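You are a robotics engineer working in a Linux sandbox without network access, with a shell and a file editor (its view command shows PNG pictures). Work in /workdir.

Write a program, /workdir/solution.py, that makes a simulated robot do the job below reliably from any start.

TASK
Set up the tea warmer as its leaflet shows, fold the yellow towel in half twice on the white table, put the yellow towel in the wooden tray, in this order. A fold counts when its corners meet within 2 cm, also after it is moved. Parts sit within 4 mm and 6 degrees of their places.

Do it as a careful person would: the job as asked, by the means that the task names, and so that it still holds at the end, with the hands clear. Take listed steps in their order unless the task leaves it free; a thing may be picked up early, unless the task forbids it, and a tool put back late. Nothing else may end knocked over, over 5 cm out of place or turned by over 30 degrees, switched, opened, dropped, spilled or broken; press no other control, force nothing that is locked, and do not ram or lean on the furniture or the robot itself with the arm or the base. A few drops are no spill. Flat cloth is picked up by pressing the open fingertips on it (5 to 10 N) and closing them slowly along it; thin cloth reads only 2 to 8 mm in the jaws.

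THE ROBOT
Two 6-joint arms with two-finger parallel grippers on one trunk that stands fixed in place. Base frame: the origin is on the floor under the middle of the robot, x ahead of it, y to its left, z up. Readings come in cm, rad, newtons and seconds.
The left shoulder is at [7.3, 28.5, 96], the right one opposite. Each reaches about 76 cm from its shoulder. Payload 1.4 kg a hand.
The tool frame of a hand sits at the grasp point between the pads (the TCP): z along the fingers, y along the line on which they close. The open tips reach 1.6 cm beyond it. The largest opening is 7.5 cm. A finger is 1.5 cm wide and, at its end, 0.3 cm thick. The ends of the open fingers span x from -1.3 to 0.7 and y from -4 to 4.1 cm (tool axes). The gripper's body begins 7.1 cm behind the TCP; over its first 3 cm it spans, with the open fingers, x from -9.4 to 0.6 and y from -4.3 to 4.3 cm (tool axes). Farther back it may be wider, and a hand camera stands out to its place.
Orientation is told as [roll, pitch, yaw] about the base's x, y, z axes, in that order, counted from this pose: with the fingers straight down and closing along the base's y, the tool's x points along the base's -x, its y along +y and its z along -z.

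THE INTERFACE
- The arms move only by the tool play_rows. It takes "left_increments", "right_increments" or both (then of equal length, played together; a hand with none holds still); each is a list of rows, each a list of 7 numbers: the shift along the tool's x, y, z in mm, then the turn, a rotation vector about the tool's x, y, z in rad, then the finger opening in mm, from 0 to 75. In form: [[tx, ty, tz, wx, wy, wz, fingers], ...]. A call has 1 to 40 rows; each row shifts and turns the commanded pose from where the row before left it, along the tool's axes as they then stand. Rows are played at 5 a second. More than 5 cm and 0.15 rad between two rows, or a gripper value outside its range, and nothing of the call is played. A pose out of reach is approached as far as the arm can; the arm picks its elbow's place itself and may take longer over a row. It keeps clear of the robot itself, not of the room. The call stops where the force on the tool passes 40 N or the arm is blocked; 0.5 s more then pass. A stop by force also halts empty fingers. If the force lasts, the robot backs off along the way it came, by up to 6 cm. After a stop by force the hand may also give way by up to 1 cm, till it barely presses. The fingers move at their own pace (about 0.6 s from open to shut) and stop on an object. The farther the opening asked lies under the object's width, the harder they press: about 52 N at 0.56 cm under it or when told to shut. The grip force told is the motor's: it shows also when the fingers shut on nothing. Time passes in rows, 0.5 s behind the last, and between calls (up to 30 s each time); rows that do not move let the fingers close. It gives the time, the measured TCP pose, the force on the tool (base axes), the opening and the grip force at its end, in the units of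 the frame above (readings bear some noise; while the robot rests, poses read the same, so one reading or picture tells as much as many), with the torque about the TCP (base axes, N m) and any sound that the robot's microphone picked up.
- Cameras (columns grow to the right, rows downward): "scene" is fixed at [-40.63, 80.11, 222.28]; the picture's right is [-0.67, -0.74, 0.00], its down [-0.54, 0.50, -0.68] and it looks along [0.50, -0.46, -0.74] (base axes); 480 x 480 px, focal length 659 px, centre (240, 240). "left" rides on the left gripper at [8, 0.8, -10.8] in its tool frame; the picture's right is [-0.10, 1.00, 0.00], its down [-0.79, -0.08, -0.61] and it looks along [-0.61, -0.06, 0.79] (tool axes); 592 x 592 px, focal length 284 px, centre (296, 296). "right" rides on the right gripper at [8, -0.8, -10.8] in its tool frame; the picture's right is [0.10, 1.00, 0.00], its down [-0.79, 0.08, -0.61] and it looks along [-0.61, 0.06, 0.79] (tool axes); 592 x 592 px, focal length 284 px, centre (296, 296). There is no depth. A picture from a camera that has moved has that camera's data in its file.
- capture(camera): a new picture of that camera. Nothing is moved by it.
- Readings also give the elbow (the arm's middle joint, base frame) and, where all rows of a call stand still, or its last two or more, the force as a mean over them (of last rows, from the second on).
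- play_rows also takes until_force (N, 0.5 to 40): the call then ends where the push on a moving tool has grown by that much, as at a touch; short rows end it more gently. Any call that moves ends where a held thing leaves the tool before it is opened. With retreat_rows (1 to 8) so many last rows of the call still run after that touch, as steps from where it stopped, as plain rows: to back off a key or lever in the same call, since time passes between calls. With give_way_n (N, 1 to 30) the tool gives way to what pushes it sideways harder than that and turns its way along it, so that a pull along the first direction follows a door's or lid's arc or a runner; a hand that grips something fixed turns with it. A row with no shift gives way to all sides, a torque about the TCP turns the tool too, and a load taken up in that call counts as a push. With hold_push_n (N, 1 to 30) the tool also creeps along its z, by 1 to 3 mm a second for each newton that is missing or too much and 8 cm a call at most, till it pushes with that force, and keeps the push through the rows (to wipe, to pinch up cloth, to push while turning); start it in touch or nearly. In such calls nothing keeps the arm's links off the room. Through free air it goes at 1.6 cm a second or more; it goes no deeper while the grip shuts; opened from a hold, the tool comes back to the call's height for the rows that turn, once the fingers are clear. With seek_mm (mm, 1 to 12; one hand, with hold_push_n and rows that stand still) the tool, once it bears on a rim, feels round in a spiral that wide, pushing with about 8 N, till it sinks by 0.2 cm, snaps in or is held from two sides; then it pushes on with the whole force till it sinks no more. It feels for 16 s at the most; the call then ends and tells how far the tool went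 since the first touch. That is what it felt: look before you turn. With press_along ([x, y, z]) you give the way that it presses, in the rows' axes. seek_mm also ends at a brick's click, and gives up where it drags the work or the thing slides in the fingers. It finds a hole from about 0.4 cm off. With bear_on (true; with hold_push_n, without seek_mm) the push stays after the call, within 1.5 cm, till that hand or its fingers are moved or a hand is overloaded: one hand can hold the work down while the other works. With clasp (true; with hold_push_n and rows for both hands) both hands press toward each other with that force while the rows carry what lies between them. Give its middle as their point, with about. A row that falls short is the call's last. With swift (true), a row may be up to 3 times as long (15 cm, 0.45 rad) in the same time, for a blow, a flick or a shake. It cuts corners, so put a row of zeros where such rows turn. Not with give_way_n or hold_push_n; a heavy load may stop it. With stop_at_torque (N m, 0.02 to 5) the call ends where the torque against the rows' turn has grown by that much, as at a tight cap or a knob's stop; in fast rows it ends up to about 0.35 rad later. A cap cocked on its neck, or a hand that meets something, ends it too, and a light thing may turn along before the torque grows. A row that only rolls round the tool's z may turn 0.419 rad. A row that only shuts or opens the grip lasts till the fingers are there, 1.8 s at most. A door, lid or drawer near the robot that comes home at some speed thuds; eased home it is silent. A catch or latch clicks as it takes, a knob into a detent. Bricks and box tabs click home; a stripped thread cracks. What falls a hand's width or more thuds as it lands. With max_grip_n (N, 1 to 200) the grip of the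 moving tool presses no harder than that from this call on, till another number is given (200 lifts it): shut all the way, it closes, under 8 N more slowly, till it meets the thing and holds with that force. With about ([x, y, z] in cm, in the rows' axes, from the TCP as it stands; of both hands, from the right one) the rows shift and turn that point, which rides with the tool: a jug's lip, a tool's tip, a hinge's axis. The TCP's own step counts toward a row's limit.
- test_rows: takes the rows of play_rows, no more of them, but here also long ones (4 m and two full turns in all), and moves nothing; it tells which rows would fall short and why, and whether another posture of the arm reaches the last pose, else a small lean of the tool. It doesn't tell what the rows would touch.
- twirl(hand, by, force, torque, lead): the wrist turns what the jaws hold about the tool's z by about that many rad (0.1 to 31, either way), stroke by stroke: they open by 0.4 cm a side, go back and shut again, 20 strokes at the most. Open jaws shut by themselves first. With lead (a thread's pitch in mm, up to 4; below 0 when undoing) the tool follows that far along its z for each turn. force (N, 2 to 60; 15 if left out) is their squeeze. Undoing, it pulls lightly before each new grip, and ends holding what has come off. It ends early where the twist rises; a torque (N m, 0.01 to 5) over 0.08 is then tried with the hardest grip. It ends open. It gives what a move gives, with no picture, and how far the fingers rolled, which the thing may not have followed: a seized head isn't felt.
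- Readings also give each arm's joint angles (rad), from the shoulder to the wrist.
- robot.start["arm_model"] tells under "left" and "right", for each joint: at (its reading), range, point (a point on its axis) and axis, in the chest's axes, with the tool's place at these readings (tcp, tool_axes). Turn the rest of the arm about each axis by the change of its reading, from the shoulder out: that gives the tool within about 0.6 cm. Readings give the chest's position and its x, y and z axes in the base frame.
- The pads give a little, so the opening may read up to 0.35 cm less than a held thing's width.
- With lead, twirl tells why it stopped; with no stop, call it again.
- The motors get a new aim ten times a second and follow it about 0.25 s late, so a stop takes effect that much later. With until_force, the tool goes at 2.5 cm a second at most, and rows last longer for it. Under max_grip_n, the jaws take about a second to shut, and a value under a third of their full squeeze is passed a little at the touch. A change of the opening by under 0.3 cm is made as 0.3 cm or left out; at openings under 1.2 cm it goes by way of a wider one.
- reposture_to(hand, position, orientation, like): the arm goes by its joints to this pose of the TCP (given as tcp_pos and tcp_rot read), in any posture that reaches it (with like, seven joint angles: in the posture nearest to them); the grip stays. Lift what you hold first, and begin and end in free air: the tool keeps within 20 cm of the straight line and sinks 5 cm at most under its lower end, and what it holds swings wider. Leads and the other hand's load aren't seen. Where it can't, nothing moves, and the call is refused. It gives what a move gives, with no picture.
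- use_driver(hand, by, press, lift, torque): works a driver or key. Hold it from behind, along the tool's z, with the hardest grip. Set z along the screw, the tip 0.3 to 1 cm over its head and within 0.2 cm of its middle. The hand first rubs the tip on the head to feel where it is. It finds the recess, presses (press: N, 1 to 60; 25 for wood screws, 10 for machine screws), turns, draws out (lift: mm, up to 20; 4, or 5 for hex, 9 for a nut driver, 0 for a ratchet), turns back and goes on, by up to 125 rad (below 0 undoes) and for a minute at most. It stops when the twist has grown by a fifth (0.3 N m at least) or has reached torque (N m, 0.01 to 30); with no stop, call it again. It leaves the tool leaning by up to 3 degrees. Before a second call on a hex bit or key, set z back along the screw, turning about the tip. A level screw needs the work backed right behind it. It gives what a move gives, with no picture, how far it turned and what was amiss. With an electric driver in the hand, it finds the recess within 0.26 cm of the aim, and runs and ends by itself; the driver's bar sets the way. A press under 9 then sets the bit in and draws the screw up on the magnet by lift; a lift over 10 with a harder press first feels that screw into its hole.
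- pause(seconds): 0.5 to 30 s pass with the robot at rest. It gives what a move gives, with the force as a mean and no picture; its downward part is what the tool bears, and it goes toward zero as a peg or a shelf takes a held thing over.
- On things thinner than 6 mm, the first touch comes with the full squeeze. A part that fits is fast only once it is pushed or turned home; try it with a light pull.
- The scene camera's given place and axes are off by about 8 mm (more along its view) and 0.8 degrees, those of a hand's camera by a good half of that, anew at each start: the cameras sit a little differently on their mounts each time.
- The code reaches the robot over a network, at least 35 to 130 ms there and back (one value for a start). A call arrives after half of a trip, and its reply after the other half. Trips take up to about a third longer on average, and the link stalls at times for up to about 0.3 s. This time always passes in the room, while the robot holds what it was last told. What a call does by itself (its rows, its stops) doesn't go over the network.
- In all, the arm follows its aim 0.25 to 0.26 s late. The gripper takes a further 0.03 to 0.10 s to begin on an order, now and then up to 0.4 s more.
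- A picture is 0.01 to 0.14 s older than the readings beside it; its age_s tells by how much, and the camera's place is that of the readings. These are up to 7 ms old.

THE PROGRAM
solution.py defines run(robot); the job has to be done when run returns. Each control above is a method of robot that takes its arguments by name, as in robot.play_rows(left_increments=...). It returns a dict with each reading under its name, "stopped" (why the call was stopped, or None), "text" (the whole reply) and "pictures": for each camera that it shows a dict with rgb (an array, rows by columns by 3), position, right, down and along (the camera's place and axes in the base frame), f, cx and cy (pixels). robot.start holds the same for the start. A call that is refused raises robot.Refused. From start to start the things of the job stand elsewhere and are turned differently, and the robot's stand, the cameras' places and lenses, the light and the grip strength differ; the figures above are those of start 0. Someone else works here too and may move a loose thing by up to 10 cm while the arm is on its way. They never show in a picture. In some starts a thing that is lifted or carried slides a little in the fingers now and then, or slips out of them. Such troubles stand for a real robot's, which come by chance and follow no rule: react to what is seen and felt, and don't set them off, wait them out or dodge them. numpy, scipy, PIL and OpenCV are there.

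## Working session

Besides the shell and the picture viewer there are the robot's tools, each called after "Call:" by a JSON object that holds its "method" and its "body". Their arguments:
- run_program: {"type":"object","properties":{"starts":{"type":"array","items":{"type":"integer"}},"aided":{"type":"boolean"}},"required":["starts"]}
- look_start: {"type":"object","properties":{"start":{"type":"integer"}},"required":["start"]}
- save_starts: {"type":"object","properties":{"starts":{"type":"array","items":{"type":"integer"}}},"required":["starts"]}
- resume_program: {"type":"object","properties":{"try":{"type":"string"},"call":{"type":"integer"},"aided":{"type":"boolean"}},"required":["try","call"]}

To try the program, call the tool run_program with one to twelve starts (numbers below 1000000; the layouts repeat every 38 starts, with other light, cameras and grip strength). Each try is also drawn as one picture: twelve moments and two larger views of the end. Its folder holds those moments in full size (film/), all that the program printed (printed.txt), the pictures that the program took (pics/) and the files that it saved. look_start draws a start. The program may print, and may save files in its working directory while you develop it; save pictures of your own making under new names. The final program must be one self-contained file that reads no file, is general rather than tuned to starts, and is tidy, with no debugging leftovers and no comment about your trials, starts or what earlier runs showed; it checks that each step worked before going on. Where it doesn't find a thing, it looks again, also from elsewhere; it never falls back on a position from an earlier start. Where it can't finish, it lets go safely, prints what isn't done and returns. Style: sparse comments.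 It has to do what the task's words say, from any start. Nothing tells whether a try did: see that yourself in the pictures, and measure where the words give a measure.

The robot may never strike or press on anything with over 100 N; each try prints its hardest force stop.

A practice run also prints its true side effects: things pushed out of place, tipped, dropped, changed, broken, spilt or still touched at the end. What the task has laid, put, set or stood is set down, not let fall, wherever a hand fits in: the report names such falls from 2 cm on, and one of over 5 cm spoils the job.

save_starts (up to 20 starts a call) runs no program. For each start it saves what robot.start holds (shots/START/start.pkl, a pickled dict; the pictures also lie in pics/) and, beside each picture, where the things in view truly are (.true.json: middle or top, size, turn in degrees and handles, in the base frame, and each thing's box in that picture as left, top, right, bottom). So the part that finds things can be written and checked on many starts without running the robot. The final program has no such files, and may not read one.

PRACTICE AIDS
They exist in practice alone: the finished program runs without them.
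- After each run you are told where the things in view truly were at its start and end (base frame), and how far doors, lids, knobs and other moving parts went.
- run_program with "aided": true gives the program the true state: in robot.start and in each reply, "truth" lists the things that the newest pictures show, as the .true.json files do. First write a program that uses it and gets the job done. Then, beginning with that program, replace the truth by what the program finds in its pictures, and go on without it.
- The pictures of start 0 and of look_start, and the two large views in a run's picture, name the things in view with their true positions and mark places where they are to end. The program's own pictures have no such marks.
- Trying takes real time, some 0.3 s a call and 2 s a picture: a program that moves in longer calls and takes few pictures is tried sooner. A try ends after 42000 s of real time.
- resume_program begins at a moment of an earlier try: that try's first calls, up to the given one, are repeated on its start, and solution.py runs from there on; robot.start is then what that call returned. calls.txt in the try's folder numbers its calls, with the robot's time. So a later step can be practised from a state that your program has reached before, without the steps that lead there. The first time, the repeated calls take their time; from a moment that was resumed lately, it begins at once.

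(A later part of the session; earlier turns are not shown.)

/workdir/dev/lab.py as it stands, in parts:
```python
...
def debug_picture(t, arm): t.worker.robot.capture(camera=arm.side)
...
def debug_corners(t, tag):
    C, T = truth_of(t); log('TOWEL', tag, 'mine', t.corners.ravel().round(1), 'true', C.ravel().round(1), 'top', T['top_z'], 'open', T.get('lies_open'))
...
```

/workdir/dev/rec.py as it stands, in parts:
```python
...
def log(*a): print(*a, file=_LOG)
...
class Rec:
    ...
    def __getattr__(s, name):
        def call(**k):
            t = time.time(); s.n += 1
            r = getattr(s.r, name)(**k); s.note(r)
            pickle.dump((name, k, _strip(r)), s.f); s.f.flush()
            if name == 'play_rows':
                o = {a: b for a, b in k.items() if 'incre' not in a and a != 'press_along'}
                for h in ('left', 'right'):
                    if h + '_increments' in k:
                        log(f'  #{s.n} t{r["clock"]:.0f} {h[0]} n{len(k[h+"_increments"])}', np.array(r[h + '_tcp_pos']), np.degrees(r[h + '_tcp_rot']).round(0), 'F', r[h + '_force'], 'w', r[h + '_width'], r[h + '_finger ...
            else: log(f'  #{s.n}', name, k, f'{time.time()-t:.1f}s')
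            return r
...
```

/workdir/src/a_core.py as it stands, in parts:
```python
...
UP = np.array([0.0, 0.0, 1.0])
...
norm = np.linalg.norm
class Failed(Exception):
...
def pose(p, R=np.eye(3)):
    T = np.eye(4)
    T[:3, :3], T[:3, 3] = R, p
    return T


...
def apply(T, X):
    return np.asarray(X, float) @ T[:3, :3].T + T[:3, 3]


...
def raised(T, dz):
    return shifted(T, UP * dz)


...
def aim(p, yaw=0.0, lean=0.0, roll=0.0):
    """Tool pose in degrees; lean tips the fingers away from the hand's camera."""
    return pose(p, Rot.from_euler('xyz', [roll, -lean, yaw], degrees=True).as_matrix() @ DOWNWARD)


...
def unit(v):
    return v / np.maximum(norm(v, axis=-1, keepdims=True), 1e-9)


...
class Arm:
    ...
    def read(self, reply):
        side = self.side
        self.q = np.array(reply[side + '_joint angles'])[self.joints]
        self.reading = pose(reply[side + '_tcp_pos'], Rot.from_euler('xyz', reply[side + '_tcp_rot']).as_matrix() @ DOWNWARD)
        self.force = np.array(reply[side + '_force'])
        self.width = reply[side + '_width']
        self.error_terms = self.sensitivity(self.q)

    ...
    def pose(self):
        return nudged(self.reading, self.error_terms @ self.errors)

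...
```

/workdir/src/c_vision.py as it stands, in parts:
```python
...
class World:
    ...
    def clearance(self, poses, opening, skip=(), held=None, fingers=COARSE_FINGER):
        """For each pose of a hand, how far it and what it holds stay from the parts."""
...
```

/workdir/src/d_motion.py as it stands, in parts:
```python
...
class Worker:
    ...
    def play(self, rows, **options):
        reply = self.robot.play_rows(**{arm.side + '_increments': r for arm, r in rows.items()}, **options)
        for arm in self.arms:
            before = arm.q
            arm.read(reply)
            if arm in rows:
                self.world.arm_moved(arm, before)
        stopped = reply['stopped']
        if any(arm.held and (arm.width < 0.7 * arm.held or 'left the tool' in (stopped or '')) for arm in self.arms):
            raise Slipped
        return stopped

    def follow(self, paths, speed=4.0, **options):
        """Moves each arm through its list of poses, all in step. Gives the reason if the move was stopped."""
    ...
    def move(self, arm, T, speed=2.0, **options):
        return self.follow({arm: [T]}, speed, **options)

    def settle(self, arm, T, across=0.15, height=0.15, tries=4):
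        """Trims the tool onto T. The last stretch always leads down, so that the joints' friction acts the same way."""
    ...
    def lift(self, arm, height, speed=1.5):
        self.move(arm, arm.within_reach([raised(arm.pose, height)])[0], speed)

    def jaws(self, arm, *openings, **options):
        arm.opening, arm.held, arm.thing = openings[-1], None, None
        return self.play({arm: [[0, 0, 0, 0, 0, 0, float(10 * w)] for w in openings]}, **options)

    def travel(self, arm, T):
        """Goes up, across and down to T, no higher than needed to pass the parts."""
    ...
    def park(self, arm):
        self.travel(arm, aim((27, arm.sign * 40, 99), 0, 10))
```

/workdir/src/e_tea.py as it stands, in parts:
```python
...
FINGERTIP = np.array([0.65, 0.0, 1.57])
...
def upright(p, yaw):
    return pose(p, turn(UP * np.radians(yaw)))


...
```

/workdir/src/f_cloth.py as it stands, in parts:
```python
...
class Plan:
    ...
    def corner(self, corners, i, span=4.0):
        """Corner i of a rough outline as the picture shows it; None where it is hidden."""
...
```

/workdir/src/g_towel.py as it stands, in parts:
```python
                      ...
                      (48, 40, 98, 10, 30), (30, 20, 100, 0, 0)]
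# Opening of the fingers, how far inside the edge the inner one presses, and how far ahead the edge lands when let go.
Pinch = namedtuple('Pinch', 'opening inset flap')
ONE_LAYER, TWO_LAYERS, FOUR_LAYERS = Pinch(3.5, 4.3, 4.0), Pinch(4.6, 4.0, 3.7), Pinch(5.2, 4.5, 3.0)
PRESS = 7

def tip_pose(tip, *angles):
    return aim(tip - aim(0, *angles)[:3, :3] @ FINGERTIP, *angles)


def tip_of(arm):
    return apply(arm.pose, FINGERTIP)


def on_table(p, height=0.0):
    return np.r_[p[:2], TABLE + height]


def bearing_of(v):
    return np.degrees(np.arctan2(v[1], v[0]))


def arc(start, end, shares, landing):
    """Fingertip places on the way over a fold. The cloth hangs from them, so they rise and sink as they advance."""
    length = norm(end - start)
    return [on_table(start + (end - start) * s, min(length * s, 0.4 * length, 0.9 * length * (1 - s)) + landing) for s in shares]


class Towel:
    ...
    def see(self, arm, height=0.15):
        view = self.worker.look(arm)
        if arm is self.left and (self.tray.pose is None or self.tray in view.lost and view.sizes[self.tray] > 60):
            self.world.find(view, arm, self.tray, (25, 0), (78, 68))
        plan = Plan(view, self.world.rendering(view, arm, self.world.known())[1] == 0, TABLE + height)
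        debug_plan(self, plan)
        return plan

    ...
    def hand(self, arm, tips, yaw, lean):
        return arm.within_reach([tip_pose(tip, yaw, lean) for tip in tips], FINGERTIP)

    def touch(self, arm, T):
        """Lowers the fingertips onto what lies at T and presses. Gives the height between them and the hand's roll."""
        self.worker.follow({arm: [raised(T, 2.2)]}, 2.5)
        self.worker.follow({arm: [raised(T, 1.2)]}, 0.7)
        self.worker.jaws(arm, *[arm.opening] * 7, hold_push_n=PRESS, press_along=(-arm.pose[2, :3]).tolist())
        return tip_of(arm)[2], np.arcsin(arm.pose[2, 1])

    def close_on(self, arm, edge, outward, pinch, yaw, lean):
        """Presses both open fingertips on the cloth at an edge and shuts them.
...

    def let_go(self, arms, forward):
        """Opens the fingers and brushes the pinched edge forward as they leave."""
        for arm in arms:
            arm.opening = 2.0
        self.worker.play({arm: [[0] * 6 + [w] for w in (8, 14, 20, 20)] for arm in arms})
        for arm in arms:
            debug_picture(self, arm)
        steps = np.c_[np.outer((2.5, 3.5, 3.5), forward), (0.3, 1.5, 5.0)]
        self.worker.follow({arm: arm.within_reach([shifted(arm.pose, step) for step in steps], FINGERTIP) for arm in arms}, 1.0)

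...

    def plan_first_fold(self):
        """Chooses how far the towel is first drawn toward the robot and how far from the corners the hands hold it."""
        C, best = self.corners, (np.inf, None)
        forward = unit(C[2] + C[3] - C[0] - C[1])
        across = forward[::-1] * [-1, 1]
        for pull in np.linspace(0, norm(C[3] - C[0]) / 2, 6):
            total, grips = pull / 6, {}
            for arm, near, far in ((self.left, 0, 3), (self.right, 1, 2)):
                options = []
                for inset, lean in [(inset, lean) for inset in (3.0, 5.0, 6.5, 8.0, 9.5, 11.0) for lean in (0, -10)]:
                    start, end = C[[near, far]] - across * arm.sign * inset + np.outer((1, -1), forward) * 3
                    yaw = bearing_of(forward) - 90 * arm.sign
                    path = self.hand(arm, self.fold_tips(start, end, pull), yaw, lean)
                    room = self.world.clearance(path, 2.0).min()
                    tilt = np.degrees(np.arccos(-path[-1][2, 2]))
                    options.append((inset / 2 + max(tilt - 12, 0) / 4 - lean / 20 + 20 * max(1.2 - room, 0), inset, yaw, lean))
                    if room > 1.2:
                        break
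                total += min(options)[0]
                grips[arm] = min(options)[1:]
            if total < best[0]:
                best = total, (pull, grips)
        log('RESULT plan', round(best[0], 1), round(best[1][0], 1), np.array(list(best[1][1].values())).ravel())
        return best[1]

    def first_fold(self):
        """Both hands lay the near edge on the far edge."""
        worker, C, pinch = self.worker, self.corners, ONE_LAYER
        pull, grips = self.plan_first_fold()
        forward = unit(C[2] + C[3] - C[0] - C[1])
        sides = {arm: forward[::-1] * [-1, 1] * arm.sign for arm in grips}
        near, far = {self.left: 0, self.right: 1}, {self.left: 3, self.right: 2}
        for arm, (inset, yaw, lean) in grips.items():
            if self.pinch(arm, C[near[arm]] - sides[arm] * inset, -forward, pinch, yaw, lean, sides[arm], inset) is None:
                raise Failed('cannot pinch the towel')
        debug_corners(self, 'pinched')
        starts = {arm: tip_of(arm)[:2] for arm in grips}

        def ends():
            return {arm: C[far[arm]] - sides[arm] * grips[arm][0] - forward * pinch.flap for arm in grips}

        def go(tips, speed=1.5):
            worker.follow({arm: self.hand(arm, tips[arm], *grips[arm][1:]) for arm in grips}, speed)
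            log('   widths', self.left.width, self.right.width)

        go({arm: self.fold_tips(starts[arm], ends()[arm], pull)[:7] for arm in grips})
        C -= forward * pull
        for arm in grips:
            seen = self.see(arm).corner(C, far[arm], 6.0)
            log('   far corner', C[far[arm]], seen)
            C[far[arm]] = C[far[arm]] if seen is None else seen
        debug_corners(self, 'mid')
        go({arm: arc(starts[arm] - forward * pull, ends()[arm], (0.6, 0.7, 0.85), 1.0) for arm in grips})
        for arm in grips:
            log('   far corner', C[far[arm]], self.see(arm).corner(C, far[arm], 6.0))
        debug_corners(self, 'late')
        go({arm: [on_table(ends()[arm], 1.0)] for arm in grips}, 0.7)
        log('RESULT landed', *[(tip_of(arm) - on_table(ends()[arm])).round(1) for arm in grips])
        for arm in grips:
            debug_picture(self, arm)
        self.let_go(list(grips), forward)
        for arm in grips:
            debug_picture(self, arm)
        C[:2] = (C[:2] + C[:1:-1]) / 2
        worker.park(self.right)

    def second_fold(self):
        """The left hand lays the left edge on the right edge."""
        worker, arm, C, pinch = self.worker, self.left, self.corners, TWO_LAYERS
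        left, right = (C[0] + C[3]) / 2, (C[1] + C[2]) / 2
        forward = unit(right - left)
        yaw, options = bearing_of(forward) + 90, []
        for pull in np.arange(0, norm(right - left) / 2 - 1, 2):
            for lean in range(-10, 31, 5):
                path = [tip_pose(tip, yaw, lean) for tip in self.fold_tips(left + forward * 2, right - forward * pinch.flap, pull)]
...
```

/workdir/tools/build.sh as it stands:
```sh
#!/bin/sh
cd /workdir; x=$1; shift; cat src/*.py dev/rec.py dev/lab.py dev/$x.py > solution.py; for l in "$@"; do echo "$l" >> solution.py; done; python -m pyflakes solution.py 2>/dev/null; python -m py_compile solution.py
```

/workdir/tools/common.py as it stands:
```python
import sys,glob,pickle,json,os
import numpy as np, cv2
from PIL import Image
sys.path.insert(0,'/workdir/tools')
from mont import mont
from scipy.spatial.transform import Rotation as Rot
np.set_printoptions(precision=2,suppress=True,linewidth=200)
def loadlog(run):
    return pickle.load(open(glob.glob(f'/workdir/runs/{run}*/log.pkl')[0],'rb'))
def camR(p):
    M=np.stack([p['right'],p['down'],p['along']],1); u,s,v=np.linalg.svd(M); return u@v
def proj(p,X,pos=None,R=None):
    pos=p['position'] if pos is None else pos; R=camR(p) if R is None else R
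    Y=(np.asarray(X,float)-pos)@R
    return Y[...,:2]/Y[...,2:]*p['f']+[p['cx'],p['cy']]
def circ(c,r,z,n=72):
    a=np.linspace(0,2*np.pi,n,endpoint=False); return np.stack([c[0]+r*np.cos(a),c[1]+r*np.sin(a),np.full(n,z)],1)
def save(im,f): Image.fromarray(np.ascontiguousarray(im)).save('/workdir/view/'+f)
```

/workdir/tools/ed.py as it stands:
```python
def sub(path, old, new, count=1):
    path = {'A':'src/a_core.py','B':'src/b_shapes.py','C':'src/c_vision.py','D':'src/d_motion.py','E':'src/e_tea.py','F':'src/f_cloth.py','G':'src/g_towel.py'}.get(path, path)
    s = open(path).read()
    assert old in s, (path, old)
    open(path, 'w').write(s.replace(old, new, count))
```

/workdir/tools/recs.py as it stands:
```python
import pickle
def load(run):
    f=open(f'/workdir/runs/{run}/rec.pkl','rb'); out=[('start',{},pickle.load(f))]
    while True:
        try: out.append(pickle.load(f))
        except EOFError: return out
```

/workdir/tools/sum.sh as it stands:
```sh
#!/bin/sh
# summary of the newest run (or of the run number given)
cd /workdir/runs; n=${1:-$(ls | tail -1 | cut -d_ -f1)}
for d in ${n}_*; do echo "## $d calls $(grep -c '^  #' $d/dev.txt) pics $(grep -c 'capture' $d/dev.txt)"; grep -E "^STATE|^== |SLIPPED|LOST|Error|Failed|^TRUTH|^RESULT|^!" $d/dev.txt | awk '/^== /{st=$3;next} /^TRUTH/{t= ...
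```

```bash
cd /workdir && python - <<'E'
import sys,re; sys.path.insert(0,'tools')
from ed import sub
sub('D',"        stopped = reply['stopped']\n","        stopped = reply['stopped'] or ('short' if len(rows) > 1 and 'out of reach' in reply['text'] else None)\n")
sub('dev/rec.py',"(r['stopped'] or '')[:75]","(r['stopped'] or (r['text'].split('arm can: ')[1] if 'arm can: ' in r['text'] else ''))[:75]")
s=open('src/g_towel.py').read()
a=s.index('    def touch('); b=s.index('    def let_go(')
s=s[:a]+'''    def close_on(self, arm, at, outward, pinch):
        """Presses the open fingertips on the cloth and shuts them. On layered cloth the inner one stays where it is."""
        worker = self.worker
        worker.move(arm, raised(at, 2.2), 2.5)
        worker.settle(arm, raised(at, 1.0), 0.15, 0.4, 3)
        worker.jaws(arm, *[pinch.opening] * 7, hold_push_n=PRESS, press_along=(-arm.pose[2, :3]).tolist())
        touch = tip_of(arm); r = np.degrees(arm.pose[2, 1])
        debug_picture(self, arm)
        steps = int(3 * pinch.opening)
        inward = arm.pose[:2, :3].T @ outward * -5 * pinch.opening / steps * (pinch.step > 0)
        rows = [[*map(float, inward), 0, 0, 0, float(10 * w)] for w in np.linspace(pinch.opening, 0, steps + 1)[1:]]
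        arm.opening = 0.0
        worker.play({arm: rows + [[0] * 7] * 2}, max_grip_n=200)
        log('RESULT pinch', arm.side, self.worker.robot.n, 'roll', round(r, 1), 'touch', (touch - apply(at, FINGERTIP)).round(1), 'moved', (tip_of(arm) - touch).round(1), 'width', arm.width)
        debug_picture(self, arm)
        return arm.width > 0.1

    def pinch(self, arm, edge, outward, pinch, yaw, lean, side=None, inset=0.0):
        """Takes hold of an edge near the given place, or that far from the corner to one side.

        The cloth only rises if both fingertips bear. After a miss it has moved with the lower one."""
        slope = 0.5 - np.degrees(pinch.step / pinch.opening)
        for attempt in range(4):
            arm.opening = pinch.opening
            self.worker.travel(arm, self.hand(arm, [on_table(edge - outward * 2, 6)], yaw, lean)[0])
            plan = self.see(arm, 0.15 + pinch.step / 2)
            if side is not None:
                edge = edge + side * ((plan.edge(edge + side * inset - outward * 3, side) or 0))
            beyond = plan.edge(edge, outward)
            log('   edge', edge, beyond)
            if beyond is None:
                return None
            edge = edge + outward * beyond
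            slope -= np.clip(2 * beyond, -1.8, 1.8) * (attempt > 0)
            roll = slope * np.sign(aim(0, yaw)[:2, 1] @ outward)
            at = tip_pose(on_table(edge - outward * (pinch.inset - pinch.opening / 2), pinch.step / 2), yaw, lean, roll)
            if self.close_on(arm, at, outward, pinch):
                return edge
            self.worker.lift(arm, 2.5)
        return None

'''+s[b:]
s=s.replace('''# Opening of the fingers, how far inside the edge the inner one presses, and how far ahead the edge lands when let go.
Pinch = namedtuple('Pinch', 'opening inset flap')
ONE_LAYER, TWO_LAYERS, FOUR_LAYERS = Pinch(3.5, 4.3, 4.0), Pinch(4.6, 4.0, 3.7), Pinch(5.2, 4.5, 3.0)
''','''# The fingers' opening, how far inside the edge the inner one presses, how much higher it stands than the outer one,
# and how far ahead of the fingers the edge lands when let go.
Pinch = namedtuple('Pinch', 'opening inset step flap')
ONE_LAYER, TWO_LAYERS, FOUR_LAYERS = Pinch(3.5, 4.4, 0.0, 4.0), Pinch(4.6, 4.0, 0.33, 3.7), Pinch(5.2, 4.5, 0.65, 3.0)
''')
a=s.index('    def plan_first_fold('); b=s.index('    def second_fold(')
s=s[:a]+'''    def first_fold(self):
        """Both hands lift the near edge, which draws the towel back from the teapot, and lay it on the far edge."""
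        worker, C, pinch = self.worker, self.corners, ONE_LAYER
        forward = unit(C[2] + C[3] - C[0] - C[1])
        arms, near, far = worker.arms, {self.left: 0, self.right: 1}, {self.left: 3, self.right: 2}
        sides = {arm: forward[::-1] * [-1, 1] * arm.sign for arm in arms}
        yaws = {arm: bearing_of(forward) - 90 * arm.sign for arm in arms}
        pull = forward * norm(C[3] - C[0]) / 2 + sides[self.left] * 0.8
        insets = {}
        for arm in arms:
            for insets[arm] in np.arange(3.0, 10.1):
                end = C[far[arm]] - pull - sides[arm] * insets[arm]
                path = self.hand(arm, [on_table(end - forward * d, h) for d, h in ((8, 5), (3, 1), (-0.5, 1), (-0.5, 6))], yaws[arm], 0)
                if self.world.clearance(path, 2.0).min() > 1.0:
                    break
        log('RESULT plan', list(insets.values()))
        for arm in arms:
            if self.pinch(arm, C[near[arm]] - sides[arm] * insets[arm], -forward, pinch, yaws[arm], 0, sides[arm], insets[arm]) is None:
                raise Failed('cannot pinch the towel')
        debug_corners(self, 'pinched')
        starts = {arm: tip_of(arm)[:2] for arm in arms}

        def go(tips, speed=1.5):
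            if worker.follow({arm: self.hand(arm, tips(arm), yaws[arm], 0) for arm in arms}, speed):
                raise Failed('the hands are held up')
            log('   widths', self.left.width, self.right.width)

        def end(arm):
            return C[far[arm]] - sides[arm] * insets[arm] - forward * pinch.flap

        def look():
            for arm in arms:
                seen = self.see(arm).corner(C, far[arm], 6.0)
                log('   far corner', C[far[arm]], seen)
                C[far[arm]] = C[far[arm]] if seen is None else seen
            debug_corners(self, 'mid')

        go(lambda arm: [on_table(starts[arm] - pull * s - sides[self.left] * 0.8, h) for s, h in ((0, 2), (0.25, 7), (0.4, 12), (0.1, 10))])
        C -= pull
        look()
        go(lambda arm: arc(end(arm) - forward * 21.5, end(arm), (0.6, 0.7, 0.85), 1.0))
        look()
        go(lambda arm: [on_table(end(arm), 1.0)], 0.7)
        log('RESULT landed', *[(tip_of(arm) - on_table(end(arm))).round(1) for arm in arms])
        for arm in arms:
            debug_picture(self, arm)
        self.let_go(arms, forward)
        for arm in arms:
            debug_picture(self, arm)
        C[:2] = (C[:2] + C[:1:-1]) / 2
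        worker.park(self.right)

'''+s[b:]
open('src/g_towel.py','w').write(s)
E
tools/build.sh x8
```

```text
(no output)
```

Call:
{"method": "run_program", "body": {"starts": [2,12], "aided": true}}

```text
start 2: the program ran to its end; ended at 115 s after 80 calls; force stops 0; side effects: honey towel is still touched; picture: runs/025_start2/film.png
truly, at the start (base frame, cm): green tea warmer middle [54.0, -24.5, 76.5], turned -45.0 degrees; tealight middle [42.3, -26.7, 74.8], turned -85.0 degrees; cross grate middle [37.0, -39.5, 74.6], turned -41.0 degrees; green teapot middle [51.7, -51.4, 78.4], turned -172.0 degrees; ginger piece middle [34.2, -28.8, 74.8], turned -87.0 degrees; steel infuser middle [51.6, -36.6, 77.0], turned -94.0 degrees; blooming tea ball middle [39.9, -19.5, 76.0], turned -99.0 degrees; green teapot lid middle [35.8, -56.7, 75.9], turned -76.0 degrees; yellow towel middle [51.5, 2.9, 74.1], its own corners [[35.4, 21.2, 74.2], [36.6, -15.0, 74.3], [66.7, -14.9, 74.1], [65.5, 21.4, 74.1]], 100% lying open; white table top [56.5, -8.0, 74.0], turned -90.0 degrees; towel tray top [52.9, 33.0, 74.5], turned -1.0 degrees; little dish middle [39.9, -19.5, 74.6], turned -99.0 degrees; gingerbread roof middle [31.5, -80.5, 75.2], turned 0.0 degrees; lower tree half middle [45.5, -76.1, 78.7], turned -90.0 degrees; gingerbread fence middle [40.5, -80.5, 76.9], turned -90.0 degrees; wooden tray middle [52.9, 33.0, 75.2], turned -1.0 degrees
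truly, at the end (base frame, cm): green tea warmer middle [54.0, -24.5, 76.5], turned -45.0 degrees; cross grate middle [37.0, -39.5, 74.6], turned -41.0 degrees; green teapot middle [51.7, -51.4, 78.4], turned -172.0 degrees; steel infuser middle [51.6, -36.6, 77.0], turned -94.0 degrees; green teapot lid middle [35.8, -56.7, 75.9], turned -76.0 degrees; yellow towel middle [50.5, 3.7, 74.1], its own corners [[36.9, 21.3, 74.1], [36.1, -14.4, 74.2], [66.2, -13.6, 74.1], [63.5, 22.3, 74.1]], 98% lying open; white table top [56.5, -8.0, 74.0], turned -90.0 degrees; towel tray top [52.9, 33.0, 74.5], turned -1.0 degrees; wooden tray middle [52.9, 33.0, 75.2], turned -1.0 degrees
 in first_fold
    raise Failed('cannot pinch the towel')
<run_path>.Failed: cannot pinch the towel

start 12: the program ran to its end; ended at 128 s after 88 calls; force stops 0; side effects: honey towel is still touched; picture: runs/025_start12/film.png
truly, at the start (base frame, cm): green tea warmer middle [44.0, -24.5, 76.5], turned -45.0 degrees; tealight middle [32.3, -27.3, 74.8], turned -89.0 degrees; cross grate middle [28.0, -36.6, 74.6], turned -45.0 degrees; green teapot middle [41.5, -46.5, 78.4], turned 179.0 degrees; ginger piece middle [23.8, -34.6, 74.8], turned -93.0 degrees; steel infuser middle [43.0, -35.5, 77.0], turned -90.0 degrees; blooming tea ball middle [27.8, -19.6, 76.0], turned -93.0 degrees; green teapot lid middle [25.7, -55.0, 75.9], turned -112.0 degrees; yellow towel middle [41.5, 2.9, 74.1], its own corners [[25.4, 21.2, 74.2], [26.6, -15.0, 74.3], [56.7, -14.9, 74.1], [55.5, 21.4, 74.1]], 100% lying open; white table top [46.5, -8.0, 74.0], turned -90.0 degrees; towel tray top [44.8, 32.6, 74.5], turned 0.0 degrees; little dish middle [27.8, -19.6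, 74.6], turned -93.0 degrees; teapot leaflet middle [63.9, -38.0, 85.4], turned -90.0 degrees; wooden tray middle [44.8, 32.6, 75.2], turned 0.0 degrees
truly, at the end (base frame, cm): green tea warmer middle [44.0, -24.5, 76.5], turned -45.0 degrees; tealight middle [32.3, -27.3, 74.8], turned -89.0 degrees; cross grate middle [28.0, -36.6, 74.6], turned -45.0 degrees; green teapot middle [41.5, -46.5, 78.4], turned 179.0 degrees; ginger piece middle [23.8, -34.6, 74.8], turned -93.0 degrees; steel infuser middle [43.0, -35.5, 77.0], turned -90.0 degrees; blooming tea ball middle [27.8, -19.6, 76.0], turned -93.0 degrees; green teapot lid middle [25.7, -55.0, 75.9], turned -112.0 degrees; yellow towel middle [40.5, 3.5, 74.1], its own corners [[27.3, 21.0, 74.1], [26.2, -14.6, 74.3], [56.2, -13.6, 74.1], [53.4, 22.0, 74.1]], 98% lying open; white table top [46.5, -8.0, 74.0], turned -90.0 degrees; little dish middle [27.8, -19.6, 74.6], turned -93.0 degrees; wooden tray middle [44.8, 32.6, 75.2], turned 0.0 degrees
 in first_fold
    raise Failed('cannot pinch the towel')
<run_path>.Failed: cannot pinch the towel
```

```bash
cd /workdir && tools/sum.sh; grep -hE "TOWEL|far corner|row [0-9]" runs/025_start*/dev.txt | cut -c1-190
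```

```text
## 025_start12 calls 88 pics 31
: STATE state.pkl call 27
: RESULT plan [np.float64(3.0), np.float64(8.0)]
: RESULT pinch left 34 roll -0.6 touch [-0.1  0.   0.3] moved [-0.1  0.1 -0. ] width 0.0
: RESULT pinch left 43 roll -0.8 touch [-0.  -0.1  0.3] moved [0.2 0.  0. ] width 0.21
: RESULT pinch right 53 roll -0.3 touch [-0.5 -0.1  6.1] moved [-0.1 -0.1 -0.2] width 0.0
: RESULT pinch right 64 roll -0.2 touch [-0.5  0.1  6.8] moved [-0.1 -0.1 -0.2] width 0.0
: RESULT pinch right 75 roll -0.3 touch [-0.4  0.1  6.8] moved [-0.1 -0.1 -0.2] width 0.0
: RESULT pinch right 86 roll -0.4 touch [-0.3  0.1  6.8] moved [-0.1 -0.1 -0.3] width 0.0
:     raise Failed('cannot pinch the towel')
: <run_path>.Failed: cannot pinch the towel

## 025_start2 calls 80 pics 28
: STATE state.pkl call 27
: RESULT plan [np.float64(3.0), np.float64(9.0)]
: RESULT pinch left 35 roll -0.4 touch [ 0.3 -0.1  0.2] moved [0.1 0.1 0. ] width 0.22
: RESULT pinch right 45 roll -1.0 touch [0.8 0.  3.6] moved [ 0.1  0.1 -0.1] width 0.0
: RESULT pinch right 56 roll -0.6 touch [0.1 0.3 2.8] moved [-0.4 -0.3 -0.6] width 0.0
: RESULT pinch right 67 roll -0.6 touch [0.  0.1 3.9] moved [-0.1  0.1  0.1] width 0.0
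: RESULT pinch right 78 roll -1.0 touch [0.2 0.2 3.2] moved [-0.3 -0.4 -0.7] width 0.0
:     raise Failed('cannot pinch the towel')
: <run_path>.Failed: cannot pinch the towel

TOWEL survey mine [ 25.6  21.1  26.5 -14.9  57.  -14.8  55.8  21.3] true [ 25.4  21.2  74.2  26.6 -15.   74.3  56.7 -14.9  74.1  55.5  21.4  74.1] top 74.3 open 1.0
  #47 t86 r n2 [28.5  -5.83 81.83] [-2.  1. 91.] F [-0.6, -0.7, 0.5] w 3.5 0.0  row 1 (row 1: the arm would meet the other arm; short by 1.9 cm and 0.017 r  9.1s
  #48 t87 r n9 [28.5  -5.83 81.84] [-2.  1. 91.] F [0.6, 0.7, 1.1] w 3.5 0.2  row 1 (row 1: the arm would meet the other arm; short by 0.5 cm and 0.0 rad  7.5s
  #49 t88 r n9 [28.5  -5.83 81.83] [-2.  1. 91.] F [-0.2, 0.6, 0.3] w 3.5 0.0  row 1 (row 1: the arm would meet the other arm; short by 0.6 cm and 0.0 rad  7.1s
  #50 t89 r n9 [28.5  -5.84 81.83] [-2.  1. 91.] F [-0.3, -0.5, 0.2] w 3.5 0.0  row 1 (row 1: the arm would meet the other arm; short by 0.6 cm and 0.0 rad  6.1s
  #51 t90 r n7 [28.51 -5.84 81.72] [-2.  1. 91.] F [0.3, -1.4, 1.0] w 3.5 0.0 {'hold_push_n': 7} row 1 (row 1: the arm would meet the robot's body; short by 0.0 cm and 0.0   5.4s
  #58 t98 r n2 [28.57 -5.61 82.48] [-2.  1. 90.] F [0.5, -0.1, 1.0] w 3.5 0.0  row 1 (row 1: the arm would meet the other arm; short by 2.4 cm and 0.0 rad  8.1s
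  #59 t98 r n10 [28.57 -5.61 82.48] [-2.  1. 90.] F [-0.9, 0.0, 0.1] w 3.5 0.1  row 1 (row 1: the arm would meet the other arm; short by 0.6 cm and 0.0 rad  6.2s
  #60 t99 r n10 [28.56 -5.61 82.48] [-2.  1. 90.] F [-0.1, -0.5, 0.3] w 3.5 0.1  row 1 (row 1: the arm would meet the other arm; short by 0.5 cm and 0.0 rad  7.2s
  #61 t100 r n10 [28.56 -5.62 82.48] [-2.  1. 90.] F [0.3, -1.3, -0.3] w 3.5 0.1  row 1 (row 1: the arm would meet the other arm; short by 0.6 cm and 0.0 rad  6.3s
  #62 t101 r n7 [28.56 -5.62 82.47] [-2.  1. 90.] F [-0.8, -0.2, -0.7] w 3.5 0.0 {'hold_push_n': 7} row 1 (row 1: the arm would meet the robot's body; short by 0.0 cm and 0.0   6.1s
  #67 t108 r n5 [28.53 -5.63 82.46] [-2.  1. 90.] F [-1.4, 0.0, 0.5] w 3.5 0.0  row 5 (row 5: the arm would meet the other arm; short by 0.5 cm and 0.0 rad  12.9s
  #69 t109 r n2 [28.54 -5.64 82.47] [-2.  1. 90.] F [-0.5, 1.3, -0.7] w 3.5 0.1  row 1 (row 1: the arm would meet the other arm; short by 2.4 cm and 0.0 rad  8.8s
  #70 t110 r n10 [28.55 -5.64 82.46] [-2.  1. 90.] F [0.2, -0.3, 1.1] w 3.5 0.0  row 1 (row 1: the arm would meet the other arm; short by 0.5 cm and 0.0 rad  6.0s
  #71 t110 r n10 [28.55 -5.64 82.46] [-2.  1. 90.] F [0.9, 0.6, 0.6] w 3.5 0.1  row 1 (row 1: the arm would meet the other arm; short by 0.6 cm and 0.0 rad  6.0s
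  #72 t111 r n10 [28.55 -5.64 82.46] [-2.  1. 90.] F [0.2, 0.5, 0.8] w 3.5 0.1  row 1 (row 1: the arm would meet the other arm; short by 0.6 cm and 0.0 rad  6.7s
  #73 t112 r n7 [28.54 -5.64 82.46] [-2.  1. 90.] F [-0.1, -0.1, 1.2] w 3.5 0.0 {'hold_push_n': 7} row 1 (row 1: the arm would meet the robot's body; short by 0.0 cm and 0.0   5.8s
  #78 t118 r n5 [28.49 -5.56 82.38] [-2.  1. 90.] F [-0.3, -0.3, 1.2] w 3.5 0.0  row 5 (row 5: the arm would meet the other arm; short by 0.4 cm and 0.0 rad  13.8s
  #80 t120 r n2 [28.5  -5.58 82.4 ] [-2.  1. 90.] F [-0.2, -0.2, 0.3] w 3.5 0.0  row 1 (row 1: the arm would meet the other arm; short by 2.3 cm and 0.0 rad  8.0s
  #81 t120 r n10 [28.5  -5.58 82.4 ] [-2.  1. 90.] F [-0.2, 0.8, -0.1] w 3.5 0.0  row 1 (row 1: the arm would meet the other arm; short by 0.6 cm and 0.0 rad  6.4s
  #82 t121 r n10 [28.5  -5.58 82.39] [-2.  1. 90.] F [0.2, -0.4, 0.1] w 3.5 0.0  row 1 (row 1: the arm would meet the other arm; short by 0.5 cm and 0.0 rad  6.8s
  #83 t122 r n10 [28.5  -5.58 82.39] [-2.  1. 90.] F [0.2, 0.3, 0.6] w 3.5 0.1  row 1 (row 1: the arm would meet the other arm; short by 0.6 cm and 0.0 rad  6.1s
  #84 t123 r n7 [28.5  -5.58 82.39] [-2.  1. 90.] F [0.2, 0.4, 0.1] w 3.5 0.1 {'hold_push_n': 7} row 1 (row 1: the arm would meet the robot's body; short by 0.0 cm and 0.0   5.3s
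TOWEL survey mine [ 37.   20.5  37.5 -15.4  67.8 -16.   67.3  20.2] true [ 35.4  21.2  74.2  36.6 -15.   74.3  66.7 -14.9  74.1  65.5  21.4  74.1] top 74.3 open 1.0
  #39 t74 r n2 [39.65 -4.2  79.52] [-3. -0. 89.] F [-2.2, -1.1, 0.8] w 3.51 0.1  row 2 (row 2: the arm would meet the other arm; short by 0.4 cm and 0.0 rad  7.7s
  #40 t75 r n5 [39.66 -4.19 79.53] [-3. -0. 89.] F [-0.3, -1.4, 2.1] w 3.51 0.1  row 1 (row 1: the arm would meet the other arm; short by 0.7 cm and 0.0 rad  6.4s
  #41 t76 r n5 [39.69 -4.16 79.51] [-3. -1. 89.] F [-0.5, -1.5, 0.8] w 3.51 0.1  row 1 (row 1: the arm would meet the other arm; short by 0.6 cm and 0.0 rad  6.9s
  #42 t77 r n5 [39.69 -4.15 79.51] [-3. -1. 89.] F [-0.4, -0.5, 0.7] w 3.51 0.0  row 1 (row 1: the arm would meet the other arm; short by 0.6 cm and 0.0 rad  6.1s
  #43 t78 r n7 [39.75 -4.09 79.44] [-3. -1. 89.] F [-0.6, -2.2, 0.6] w 3.51 0.0 {'hold_push_n': 7} row 1 (row 1: the arm would meet the robot's body; short by 0.0 cm and 0.0   7.7s
  #47 t82 r n2 [39.95 -4.04 79.47] [-3. -1. 89.] F [0.1, 0.0, -0.8] w 0.0 45.9  row 1 (row 1: the arm would meet the other arm; short by 0.7 cm and 0.035 r  5.6s
  #51 t86 r n6 [39.09 -3.56 79.81] [-3. -1. 89.] F [-0.2, -1.2, 1.1] w 3.51 0.1  row 1 (row 1: the arm would meet the other arm; short by 0.4 cm and 0.0 rad  5.8s
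  #52 t87 r n6 [38.92 -3.72 78.83] [-3. -0. 89.] F [-1.3, -0.9, 0.5] w 3.51 0.1  row 2 (row 2: the arm would meet the other arm; short by 0.5 cm and 0.0 rad  7.1s
  #53 t88 r n4 [38.92 -3.73 78.83] [-3. -0. 89.] F [-0.8, -0.9, 1.1] w 3.51 0.0  row 1 (row 1: the arm would meet the other arm; short by 0.5 cm and 0.0 rad  6.2s
  #54 t88 r n7 [38.87 -3.75 78.62] [-3. -0. 89.] F [0.0, -1.2, -0.2] w 3.51 0.0 {'hold_push_n': 7} row 1 (row 1: the arm would meet the robot's body; short by 0.0 cm and 0.0   6.4s
  #61 t96 r n2 [38.59 -3.89 80.18] [-2.  0. 90.] F [-0.9, -1.2, 0.9] w 3.51 0.2  row 2 (row 2: the arm would meet the other arm; short by 1.6 cm and 0.0 rad  8.6s
  #62 t96 r n6 [38.66 -3.85 80.06] [-2.  0. 90.] F [-0.1, -0.2, 0.1] w 3.51 0.1  row 1 (row 1: the arm would meet the other arm; short by 0.4 cm and 0.0 rad  5.9s
  #63 t97 r n6 [38.66 -3.85 80.06] [-2.  0. 90.] F [0.7, -0.1, -0.1] w 3.51 0.1  row 1 (row 1: the arm would meet the other arm; short by 0.6 cm and 0.0 rad  5.8s
  #64 t98 r n6 [38.75 -3.74 79.91] [-2. -0. 90.] F [0.6, -0.3, 0.1] w 3.51 0.0  row 2 (row 2: the arm would meet the other arm; short by 0.6 cm and 0.0 rad  8.1s
  #65 t99 r n7 [38.86 -3.78 79.78] [-3. -0. 89.] F [-1.7, -2.2, 0.3] w 3.51 0.0 {'hold_push_n': 7} row 1 (row 1: the arm would meet the robot's body; short by 0.0 cm and 0.0   5.9s
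  #73 t107 r n5 [38.86 -3.67 79.09] [-3. -1. 89.] F [-0.7, -0.6, 0.9] w 3.51 0.0  row 2 (row 2: the arm would meet the other arm; short by 0.5 cm and 0.0 rad  7.8s
  #74 t108 r n4 [38.86 -3.68 79.09] [-3. -1. 89.] F [-1.3, -0.4, 1.4] w 3.51 0.0  row 1 (row 1: the arm would meet the other arm; short by 0.6 cm and 0.0 rad  6.0s
  #75 t109 r n4 [38.86 -3.68 79.09] [-3. -1. 89.] F [-0.3, -0.9, 1.6] w 3.51 0.1  row 1 (row 1: the arm would meet the other arm; short by 0.6 cm and 0.0 rad  5.9s
  #76 t110 r n7 [38.86 -3.68 79.08] [-3. -1. 89.] F [-0.5, -1.0, 0.9] w 3.51 0.1 {'hold_push_n': 7} row 1 (row 1: the arm would meet the robot's body; short by 0.0 cm and 0.0   6.1s
```

```bash
cd /workdir && cat > dev/g3.py <<'E'
exec(open('/workdir/tools/dv.py').read())
import pickle
class R: pass
r=R(); r.start=pickle.load(open('/workdir/shots/2/start.pkl','rb'))
w=Worker(r); th=w.things
c=np.array([54,-24.5,74.]); th['warmer'].pose=pose(c)
for py in (-135,45):
  th['teapot'].pose, th['lid'].pose = upright(c + 5.38 * UP, py), pose(c + 13.6 * UP)
  for far in (51.5,50):
    for brush in (0.5,-1):
      out=[]
      for tilt in (0,10,20,30):
        for inset in np.arange(2,12,.5):
            end=np.array([far,-15-.8+inset])
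            path=[tip_pose(on_table(end+[d,0],h),90,0,-tilt) for d,h in ((-8,5),(-3,1),(brush,1),(brush,6))]
            if w.world.clearance(path,2.0).min()>1.0: break
        out.append(float(inset))
      print(py,far,brush,out, path[0][:3,2].round(2))
E
python dev/g3.py; python tools/pm.py 4 380 120,60,472,340 025_start12:33,35,42,44
```

```text
-135 51.5 0.5 [8.5, 8.0, 7.5, 6.5] [ 0.5  -0.   -0.87]
-135 51.5 -1 [8.5, 8.0, 6.5, 4.0] [ 0.5  -0.   -0.87]
-135 50 0.5 [8.5, 8.0, 6.5, 4.0] [ 0.5  -0.   -0.87]
-135 50 -1 [8.0, 7.0, 4.5, 2.0] [ 0.5  -0.   -0.87]
45 51.5 0.5 [8.5, 8.0, 7.5, 6.5] [ 0.5  -0.   -0.87]
45 51.5 -1 [8.5, 8.0, 6.5, 4.0] [ 0.5  -0.   -0.87]
45 50 0.5 [8.5, 8.0, 6.5, 4.0] [ 0.5  -0.   -0.87]
45 50 -1 [8.0, 7.0, 4.5, 2.0] [ 0.5  -0.   -0.87]
```

View /workdir/view/m.png

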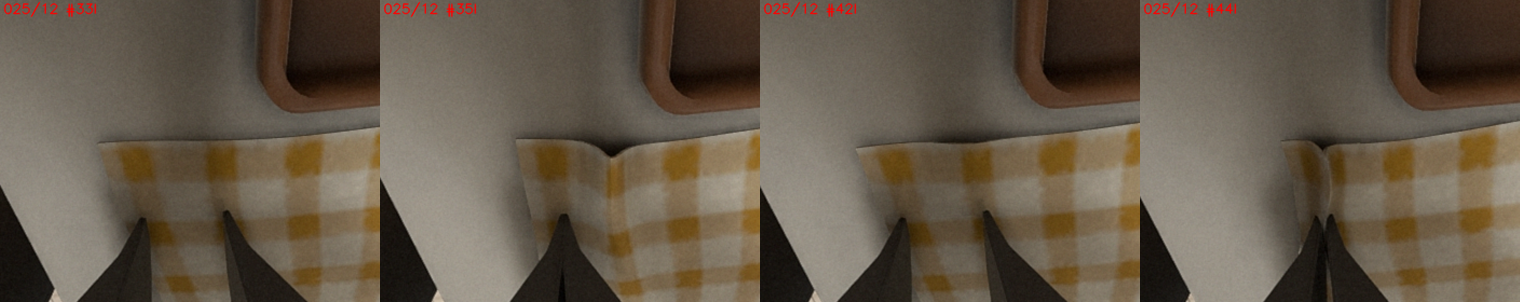

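```bash
cd /workdir && python - <<'E'
import sys,re; sys.path.insert(0,'tools')
from ed import sub
sub('G',"slope = 0.5 - np.degrees","slope = 1.0 - np.degrees")
sub('G',"slope -= np.clip(2 * beyond, -1.8, 1.8) * (attempt > 0)","slope += (-1.5 if beyond > 0.7 else 0.9) * (attempt > 0)")
sub('G',"        insets = {}\n","        insets, leans = {}, {self.left: 18, self.right: 0}\n")
sub('G',"(-0.5, 6))], yaws[arm], 0)","(-0.5, 6))], yaws[arm], leans[arm])")
sub('G',"np.arange(3.0, 10.1)","np.arange(3.0, 10.1, 0.5)")
sub('G',"pinch, yaws[arm], 0, sides[arm]","pinch, yaws[arm], leans[arm], sides[arm]")
sub('G',"tips(arm), yaws[arm], 0)","tips(arm), yaws[arm], leans[arm])")
E
tools/build.sh x8
```

```text
(no output)
```

Call:
{"method": "run_program", "body": {"starts": [2,12], "aided": true}}

```text
start 2: the program ran to its end; ended at 142 s after 82 calls; force stops 0; side effects: none; picture: runs/026_start2/film.png
truly, at the start (base frame, cm): green tea warmer middle [54.0, -24.5, 76.5], turned -45.0 degrees; tealight middle [42.3, -26.7, 74.8], turned -85.0 degrees; cross grate middle [37.0, -39.5, 74.6], turned -41.0 degrees; green teapot middle [51.7, -51.4, 78.4], turned -172.0 degrees; ginger piece middle [34.2, -28.8, 74.8], turned -87.0 degrees; steel infuser middle [51.6, -36.6, 77.0], turned -94.0 degrees; blooming tea ball middle [39.9, -19.5, 76.0], turned -99.0 degrees; green teapot lid middle [35.8, -56.7, 75.9], turned -76.0 degrees; yellow towel middle [51.5, 2.9, 74.1], its own corners [[35.4, 21.2, 74.2], [36.6, -15.0, 74.3], [66.7, -14.9, 74.1], [65.5, 21.4, 74.1]], 100% lying open; white table top [56.5, -8.0, 74.0], turned -90.0 degrees; towel tray top [52.9, 33.0, 74.5], turned -1.0 degrees; little dish middle [39.9, -19.5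, 74.6], turned -99.0 degrees; gingerbread roof middle [31.5, -80.5, 75.2], turned 0.0 degrees; lower tree half middle [45.5, -76.1, 78.7], turned -90.0 degrees; gingerbread fence middle [40.5, -80.5, 76.9], turned -90.0 degrees; wooden tray middle [52.9, 33.0, 75.2], turned -1.0 degrees
truly, at the end (base frame, cm): green tea warmer middle [54.0, -24.5, 76.5], turned -45.0 degrees; tealight middle [42.3, -26.7, 74.8], turned -85.0 degrees; cross grate middle [37.0, -39.5, 74.6], turned -41.0 degrees; green teapot middle [51.7, -51.4, 78.4], turned -172.0 degrees; ginger piece middle [34.2, -28.8, 74.8], turned -87.0 degrees; steel infuser middle [51.6, -36.6, 77.0], turned -94.0 degrees; blooming tea ball middle [39.9, -19.5, 76.0], turned -99.0 degrees; green teapot lid middle [35.8, -56.7, 75.9], turned -76.0 degrees; yellow towel middle [47.0, 0.3, 74.7], its own corners [[50.9, -10.8, 74.7], [48.8, -6.7, 74.7], [53.7, -7.7, 74.1], [52.2, -6.3, 78.2]], 27% lying open; white table top [56.5, -8.0, 74.0], turned -90.0 degrees; towel tray top [52.9, 33.0, 74.5], turned -1.0 degrees; little dish middle [39.9, -19.5, 74.6], turned -99.0 degrees; wooden tray middle [52.9, 33.0, 75.2], turned -1.0 degrees

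start 12: the program ran to its end; ended at 151 s after 86 calls; force stops 0; side effects: none; picture: runs/026_start12/film.png
truly, at the start (base frame, cm): green tea warmer middle [44.0, -24.5, 76.5], turned -45.0 degrees; tealight middle [32.3, -27.3, 74.8], turned -89.0 degrees; cross grate middle [28.0, -36.6, 74.6], turned -45.0 degrees; green teapot middle [41.5, -46.5, 78.4], turned 179.0 degrees; ginger piece middle [23.8, -34.6, 74.8], turned -93.0 degrees; steel infuser middle [43.0, -35.5, 77.0], turned -90.0 degrees; blooming tea ball middle [27.8, -19.6, 76.0], turned -93.0 degrees; green teapot lid middle [25.7, -55.0, 75.9], turned -112.0 degrees; yellow towel middle [41.5, 2.9, 74.1], its own corners [[25.4, 21.2, 74.2], [26.6, -15.0, 74.3], [56.7, -14.9, 74.1], [55.5, 21.4, 74.1]], 100% lying open; white table top [46.5, -8.0, 74.0], turned -90.0 degrees; towel tray top [44.8, 32.6, 74.5], turned 0.0 degrees; little dish middle [27.8, -19.6, 74.6], turned -93.0 degrees; teapot leaflet middle [63.9, -38.0, 85.4], turned -90.0 degrees; wooden tray middle [44.8, 32.6, 75.2], turned 0.0 degrees
truly, at the end (base frame, cm): green tea warmer middle [44.0, -24.5, 76.5], turned -45.0 degrees; tealight middle [32.3, -27.3, 74.8], turned -89.0 degrees; cross grate middle [28.0, -36.6, 74.6], turned -45.0 degrees; green teapot middle [41.5, -46.5, 78.4], turned 179.0 degrees; ginger piece middle [23.8, -34.6, 74.8], turned -93.0 degrees; steel infuser middle [43.0, -35.5, 77.0], turned -90.0 degrees; blooming tea ball middle [27.8, -19.6, 76.0], turned -93.0 degrees; green teapot lid middle [25.7, -55.0, 75.9], turned -112.0 degrees; yellow towel middle [38.1, -7.1, 74.8], its own corners [[43.1, -17.6, 74.9], [37.9, -13.0, 74.4], [45.5,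 -14.7, 74.1], [44.4, -13.2, 78.1]], 25% lying open; white table top [46.5, -8.0, 74.0], turned -90.0 degrees; little dish middle [27.8, -19.6, 74.6], turned -93.0 degrees; teapot leaflet middle [63.9, -38.0, 85.4], turned -90.0 degrees; wooden tray middle [44.8, 32.6, 75.2], turned 0.0 degrees; lower tree half middle [35.5, -76.1, 78.7], turned -90.0 degrees
```

```bash
cd /workdir && tools/sum.sh; for s in 2 12; do grep -hE "TOWEL|far corner" runs/026_start$s/dev.txt | cut -c1-190; grep -hE "row [0-9]" runs/026_start$s/dev.txt | head -3; done
```

```text
## 026_start12 calls 91 pics 39
: STATE state.pkl call 27
: RESULT plan [np.float64(3.0), np.float64(8.0)]
: RESULT pinch left 36 roll -0.5 touch [ 0.2 -0.2  0.3] moved [ 0.2 -0.2 -0. ] width 0.19
: RESULT pinch right 46 roll 1.1 touch [ 0.  -0.1  0.3] moved [0.2 0.1 0. ] width 0.42
: RESULT landed [ 0.3 -0.2  1.1] [-0.1  0.1  1.2]
: RESULT fold1 # 65 0-3 [-3.8 -0.5  0.6] 1-2 [-8.9  6.3  0.4] top 77.0 open 0.5
: STATE state1.pkl call 65
: RESULT plan2 [1. 2. 5.]
: RESULT pinch left 72 roll -3.3 touch [-0.1 -0.1  0. ] moved [ 0.3 -2.   0. ] width 0.49
: RESULT landed [ 0.  -0.   1.3] 0.49
: RESULT fold2 # 86 0-3 [-1.3 -4.4 -3.2] 1-2 [-7.6  1.7  0.3] 0-1 [ 5.2 -4.6  0.5] 3-2 [-1.1  1.5  4. ] max 7.8 top 78.1 open 0.25
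: STATE state2.pkl call 86

## 026_start2 calls 87 pics 39
: STATE state.pkl call 27
: RESULT plan [np.float64(3.0), np.float64(8.5)]
: RESULT pinch left 34 roll -0.8 touch [ 0.3 -0.2  0.1] moved [ 0.4 -0.2 -0. ] width 0.19
: RESULT pinch right 42 roll 0.9 touch [-0.1  0.1  0.1] moved [0.4 0.2 0.2] width 0.57
: RESULT landed [ 0.3 -0.4  1.1] [0.  0.2 1.3]
: RESULT fold1 # 61 0-3 [-4.5 -0.3  0.6] 1-2 [-6.3  0.7  0.6] top 76.6 open 0.51
: STATE state1.pkl call 61
: RESULT plan2 [ 7. 10. 10.]
: RESULT pinch left 68 roll -3.3 touch [ 0.  -0.1 -0. ] moved [ 0.4 -2.1  0.1] width 0.38
: RESULT landed [0.6 0.3 1.6] 0.38
: RESULT fold2 # 82 0-3 [-1.3 -4.5 -3.5] 1-2 [-4.9  1.   0.6] 0-1 [ 2.1 -4.1  0. ] 3-2 [-1.5  1.4  4.1] max 5.8 top 78.2 open 0.27
: STATE state2.pkl call 82

TOWEL survey mine [ 37.1  20.6  37.4 -15.4  67.7 -16.   67.1  20.2] true [ 35.4  21.2  74.2  36.6 -15.   74.3  66.7 -14.9  74.1  65.5  21.4  74.1] top 74.3 open 1.0
TOWEL pinched mine [ 37.1  20.6  37.4 -15.4  67.7 -16.   67.1  20.2] true [ 37.5  21.   74.1  36.2 -13.2  74.5  64.6 -15.   74.1  63.8  21.2  74.1] top 76.4 open 0.94
   far corner [52.09 19.65] [54.23 19.83]
   far corner [ 52.67 -16.52] [ 53.46 -15.83]
TOWEL mid mine [ 22.1  20.   22.3 -15.9  53.5 -15.8  54.2  19.8] true [ 36.2  20.   82.6  33.6  -7.1  78.4  53.4 -15.7  74.1  52.3  20.5  74.1] top 85.2 open 0.63
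   far corner [54.23 19.83] [54.01 19.83]
   far corner [ 53.46 -15.83] [ 53.5  -16.03]
TOWEL mid mine [ 22.1  20.   22.3 -15.9  53.5 -16.   54.   19.8] true [ 44.8  20.5  76.8  41.1  -9.4  74.4  53.5 -15.6  74.1  52.3  20.5  74.1] top 79.4 open 0.51
TOWEL survey mine [ 40.3  19.   41.5 -15.8  55.9 -15.9  53.5  20.1] true [ 47.6  20.3  74.7  48.9 -14.7  74.7  55.2 -15.4  74.1  52.1  20.6  74.1] top 76.6 open 0.51
   far corner [41.01 -5.85] [40.95 -6.95]
   far corner [55.39 -5.96] [55.01 -6.31]
TOWEL mid2 mine [39.8 29.  40.9 -7.  55.  -6.3 53.  30. ] true [49.  12.7 85.9 48.1 -5.3 74.7 54.3 -6.1 74.1 51.2 14.3 86.7] top 89.7 open 0.3
TOWEL survey mine [ 41.4   9.3  39.8  -8.9  55.5 -11.8  56.5   9. ] true [ 50.9 -10.8  74.7  48.8  -6.7  74.7  53.7  -7.7  74.1  52.2  -6.3  78.2] top 78.2 open 0.27
  #42 t85 r n12 [39.25 -4.52 76.16] [-2. -0. 90.] F [0.7, 0.5, -0.3] w 0.57 0.1 {'max_grip_n': 200} stopped in row 8 (right hand): the held thing left the tool; the commanded   29.6s
  #74 t133 l n15 [47.61 -1.07 77.87] [ 0. -7.  3.] F [0.0, 1.4, 0.7] w 0.35 53.5  row 15 (row 15: the arm can't take that pose from this posture; short by 1.  25.3s
TOWEL survey mine [ 25.6  21.   26.5 -15.1  57.  -15.   55.9  21. ] true [ 25.4  21.2  74.2  26.6 -15.   74.3  56.7 -14.9  74.1  55.5  21.4  74.1] top 74.3 open 1.0
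TOWEL pinched mine [ 25.6  21.   26.5 -15.1  57.  -15.   55.9  21. ] true [ 27.3  20.9  74.1  25.8 -11.8  74.1  54.8 -15.   74.1  53.6  21.3  74.1] top 76.4 open 0.93
   far corner [40.78 20.19] [42.56 20.98]
   far corner [ 41.83 -15.8 ] [ 44.78 -15.04]
TOWEL mid mine [ 10.5  20.2  11.4 -15.9  44.8 -15.   42.6  21. ] true [ 25.8  20.2  81.9  23.8  -8.6  79.2  44.6 -14.9  74.1  41.6  21.2  74.1] top 84.7 open 0.62
   far corner [42.56 20.98] [42.21 20.86]
   far corner [ 44.78 -15.04] [ 44.98 -15.03]
TOWEL mid mine [ 10.5  20.2  11.4 -15.9  45.  -15.   42.2  20.9] true [ 34.8  20.9  76.6  33.1  -8.5  74.3  44.6 -14.9  74.1  41.6  21.2  74.1] top 79.3 open 0.52
TOWEL survey mine [ 28.8  20.2  31.9 -16.6  45.  -15.   41.4  21. ] true [ 37.6  20.5  74.7  36.5  -8.7  74.5  45.4 -15.   74.1  41.4  21.   74.1] top 77.0 open 0.5
   far corner [ 31.69 -14.59] [ 31.72 -14.92]
   far corner [ 44.86 -12.98] [ 45.09 -13.05]
TOWEL mid2 mine [ 28.6  22.2  31.7 -14.9  45.1 -13.   41.2  23. ] true [ 39.6   5.4  86.2  36.1  -7.3  74.4  45.3 -13.3  74.1  41.6   6.6  87.1] top 88.9 open 0.3
TOWEL survey mine [ 29.8   0.6  32.1 -16.9  47.5 -16.1  44.7   3.1] true [ 43.1 -17.6  74.9  37.9 -13.   74.4  45.5 -14.7  74.1  44.4 -13.2  78.1] top 78.1 open 0.25
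```

```bash
cd /workdir && python tools/pm.py 6 256 0,0,592,440 026_start2:33-82
```

```text
(no output)
```

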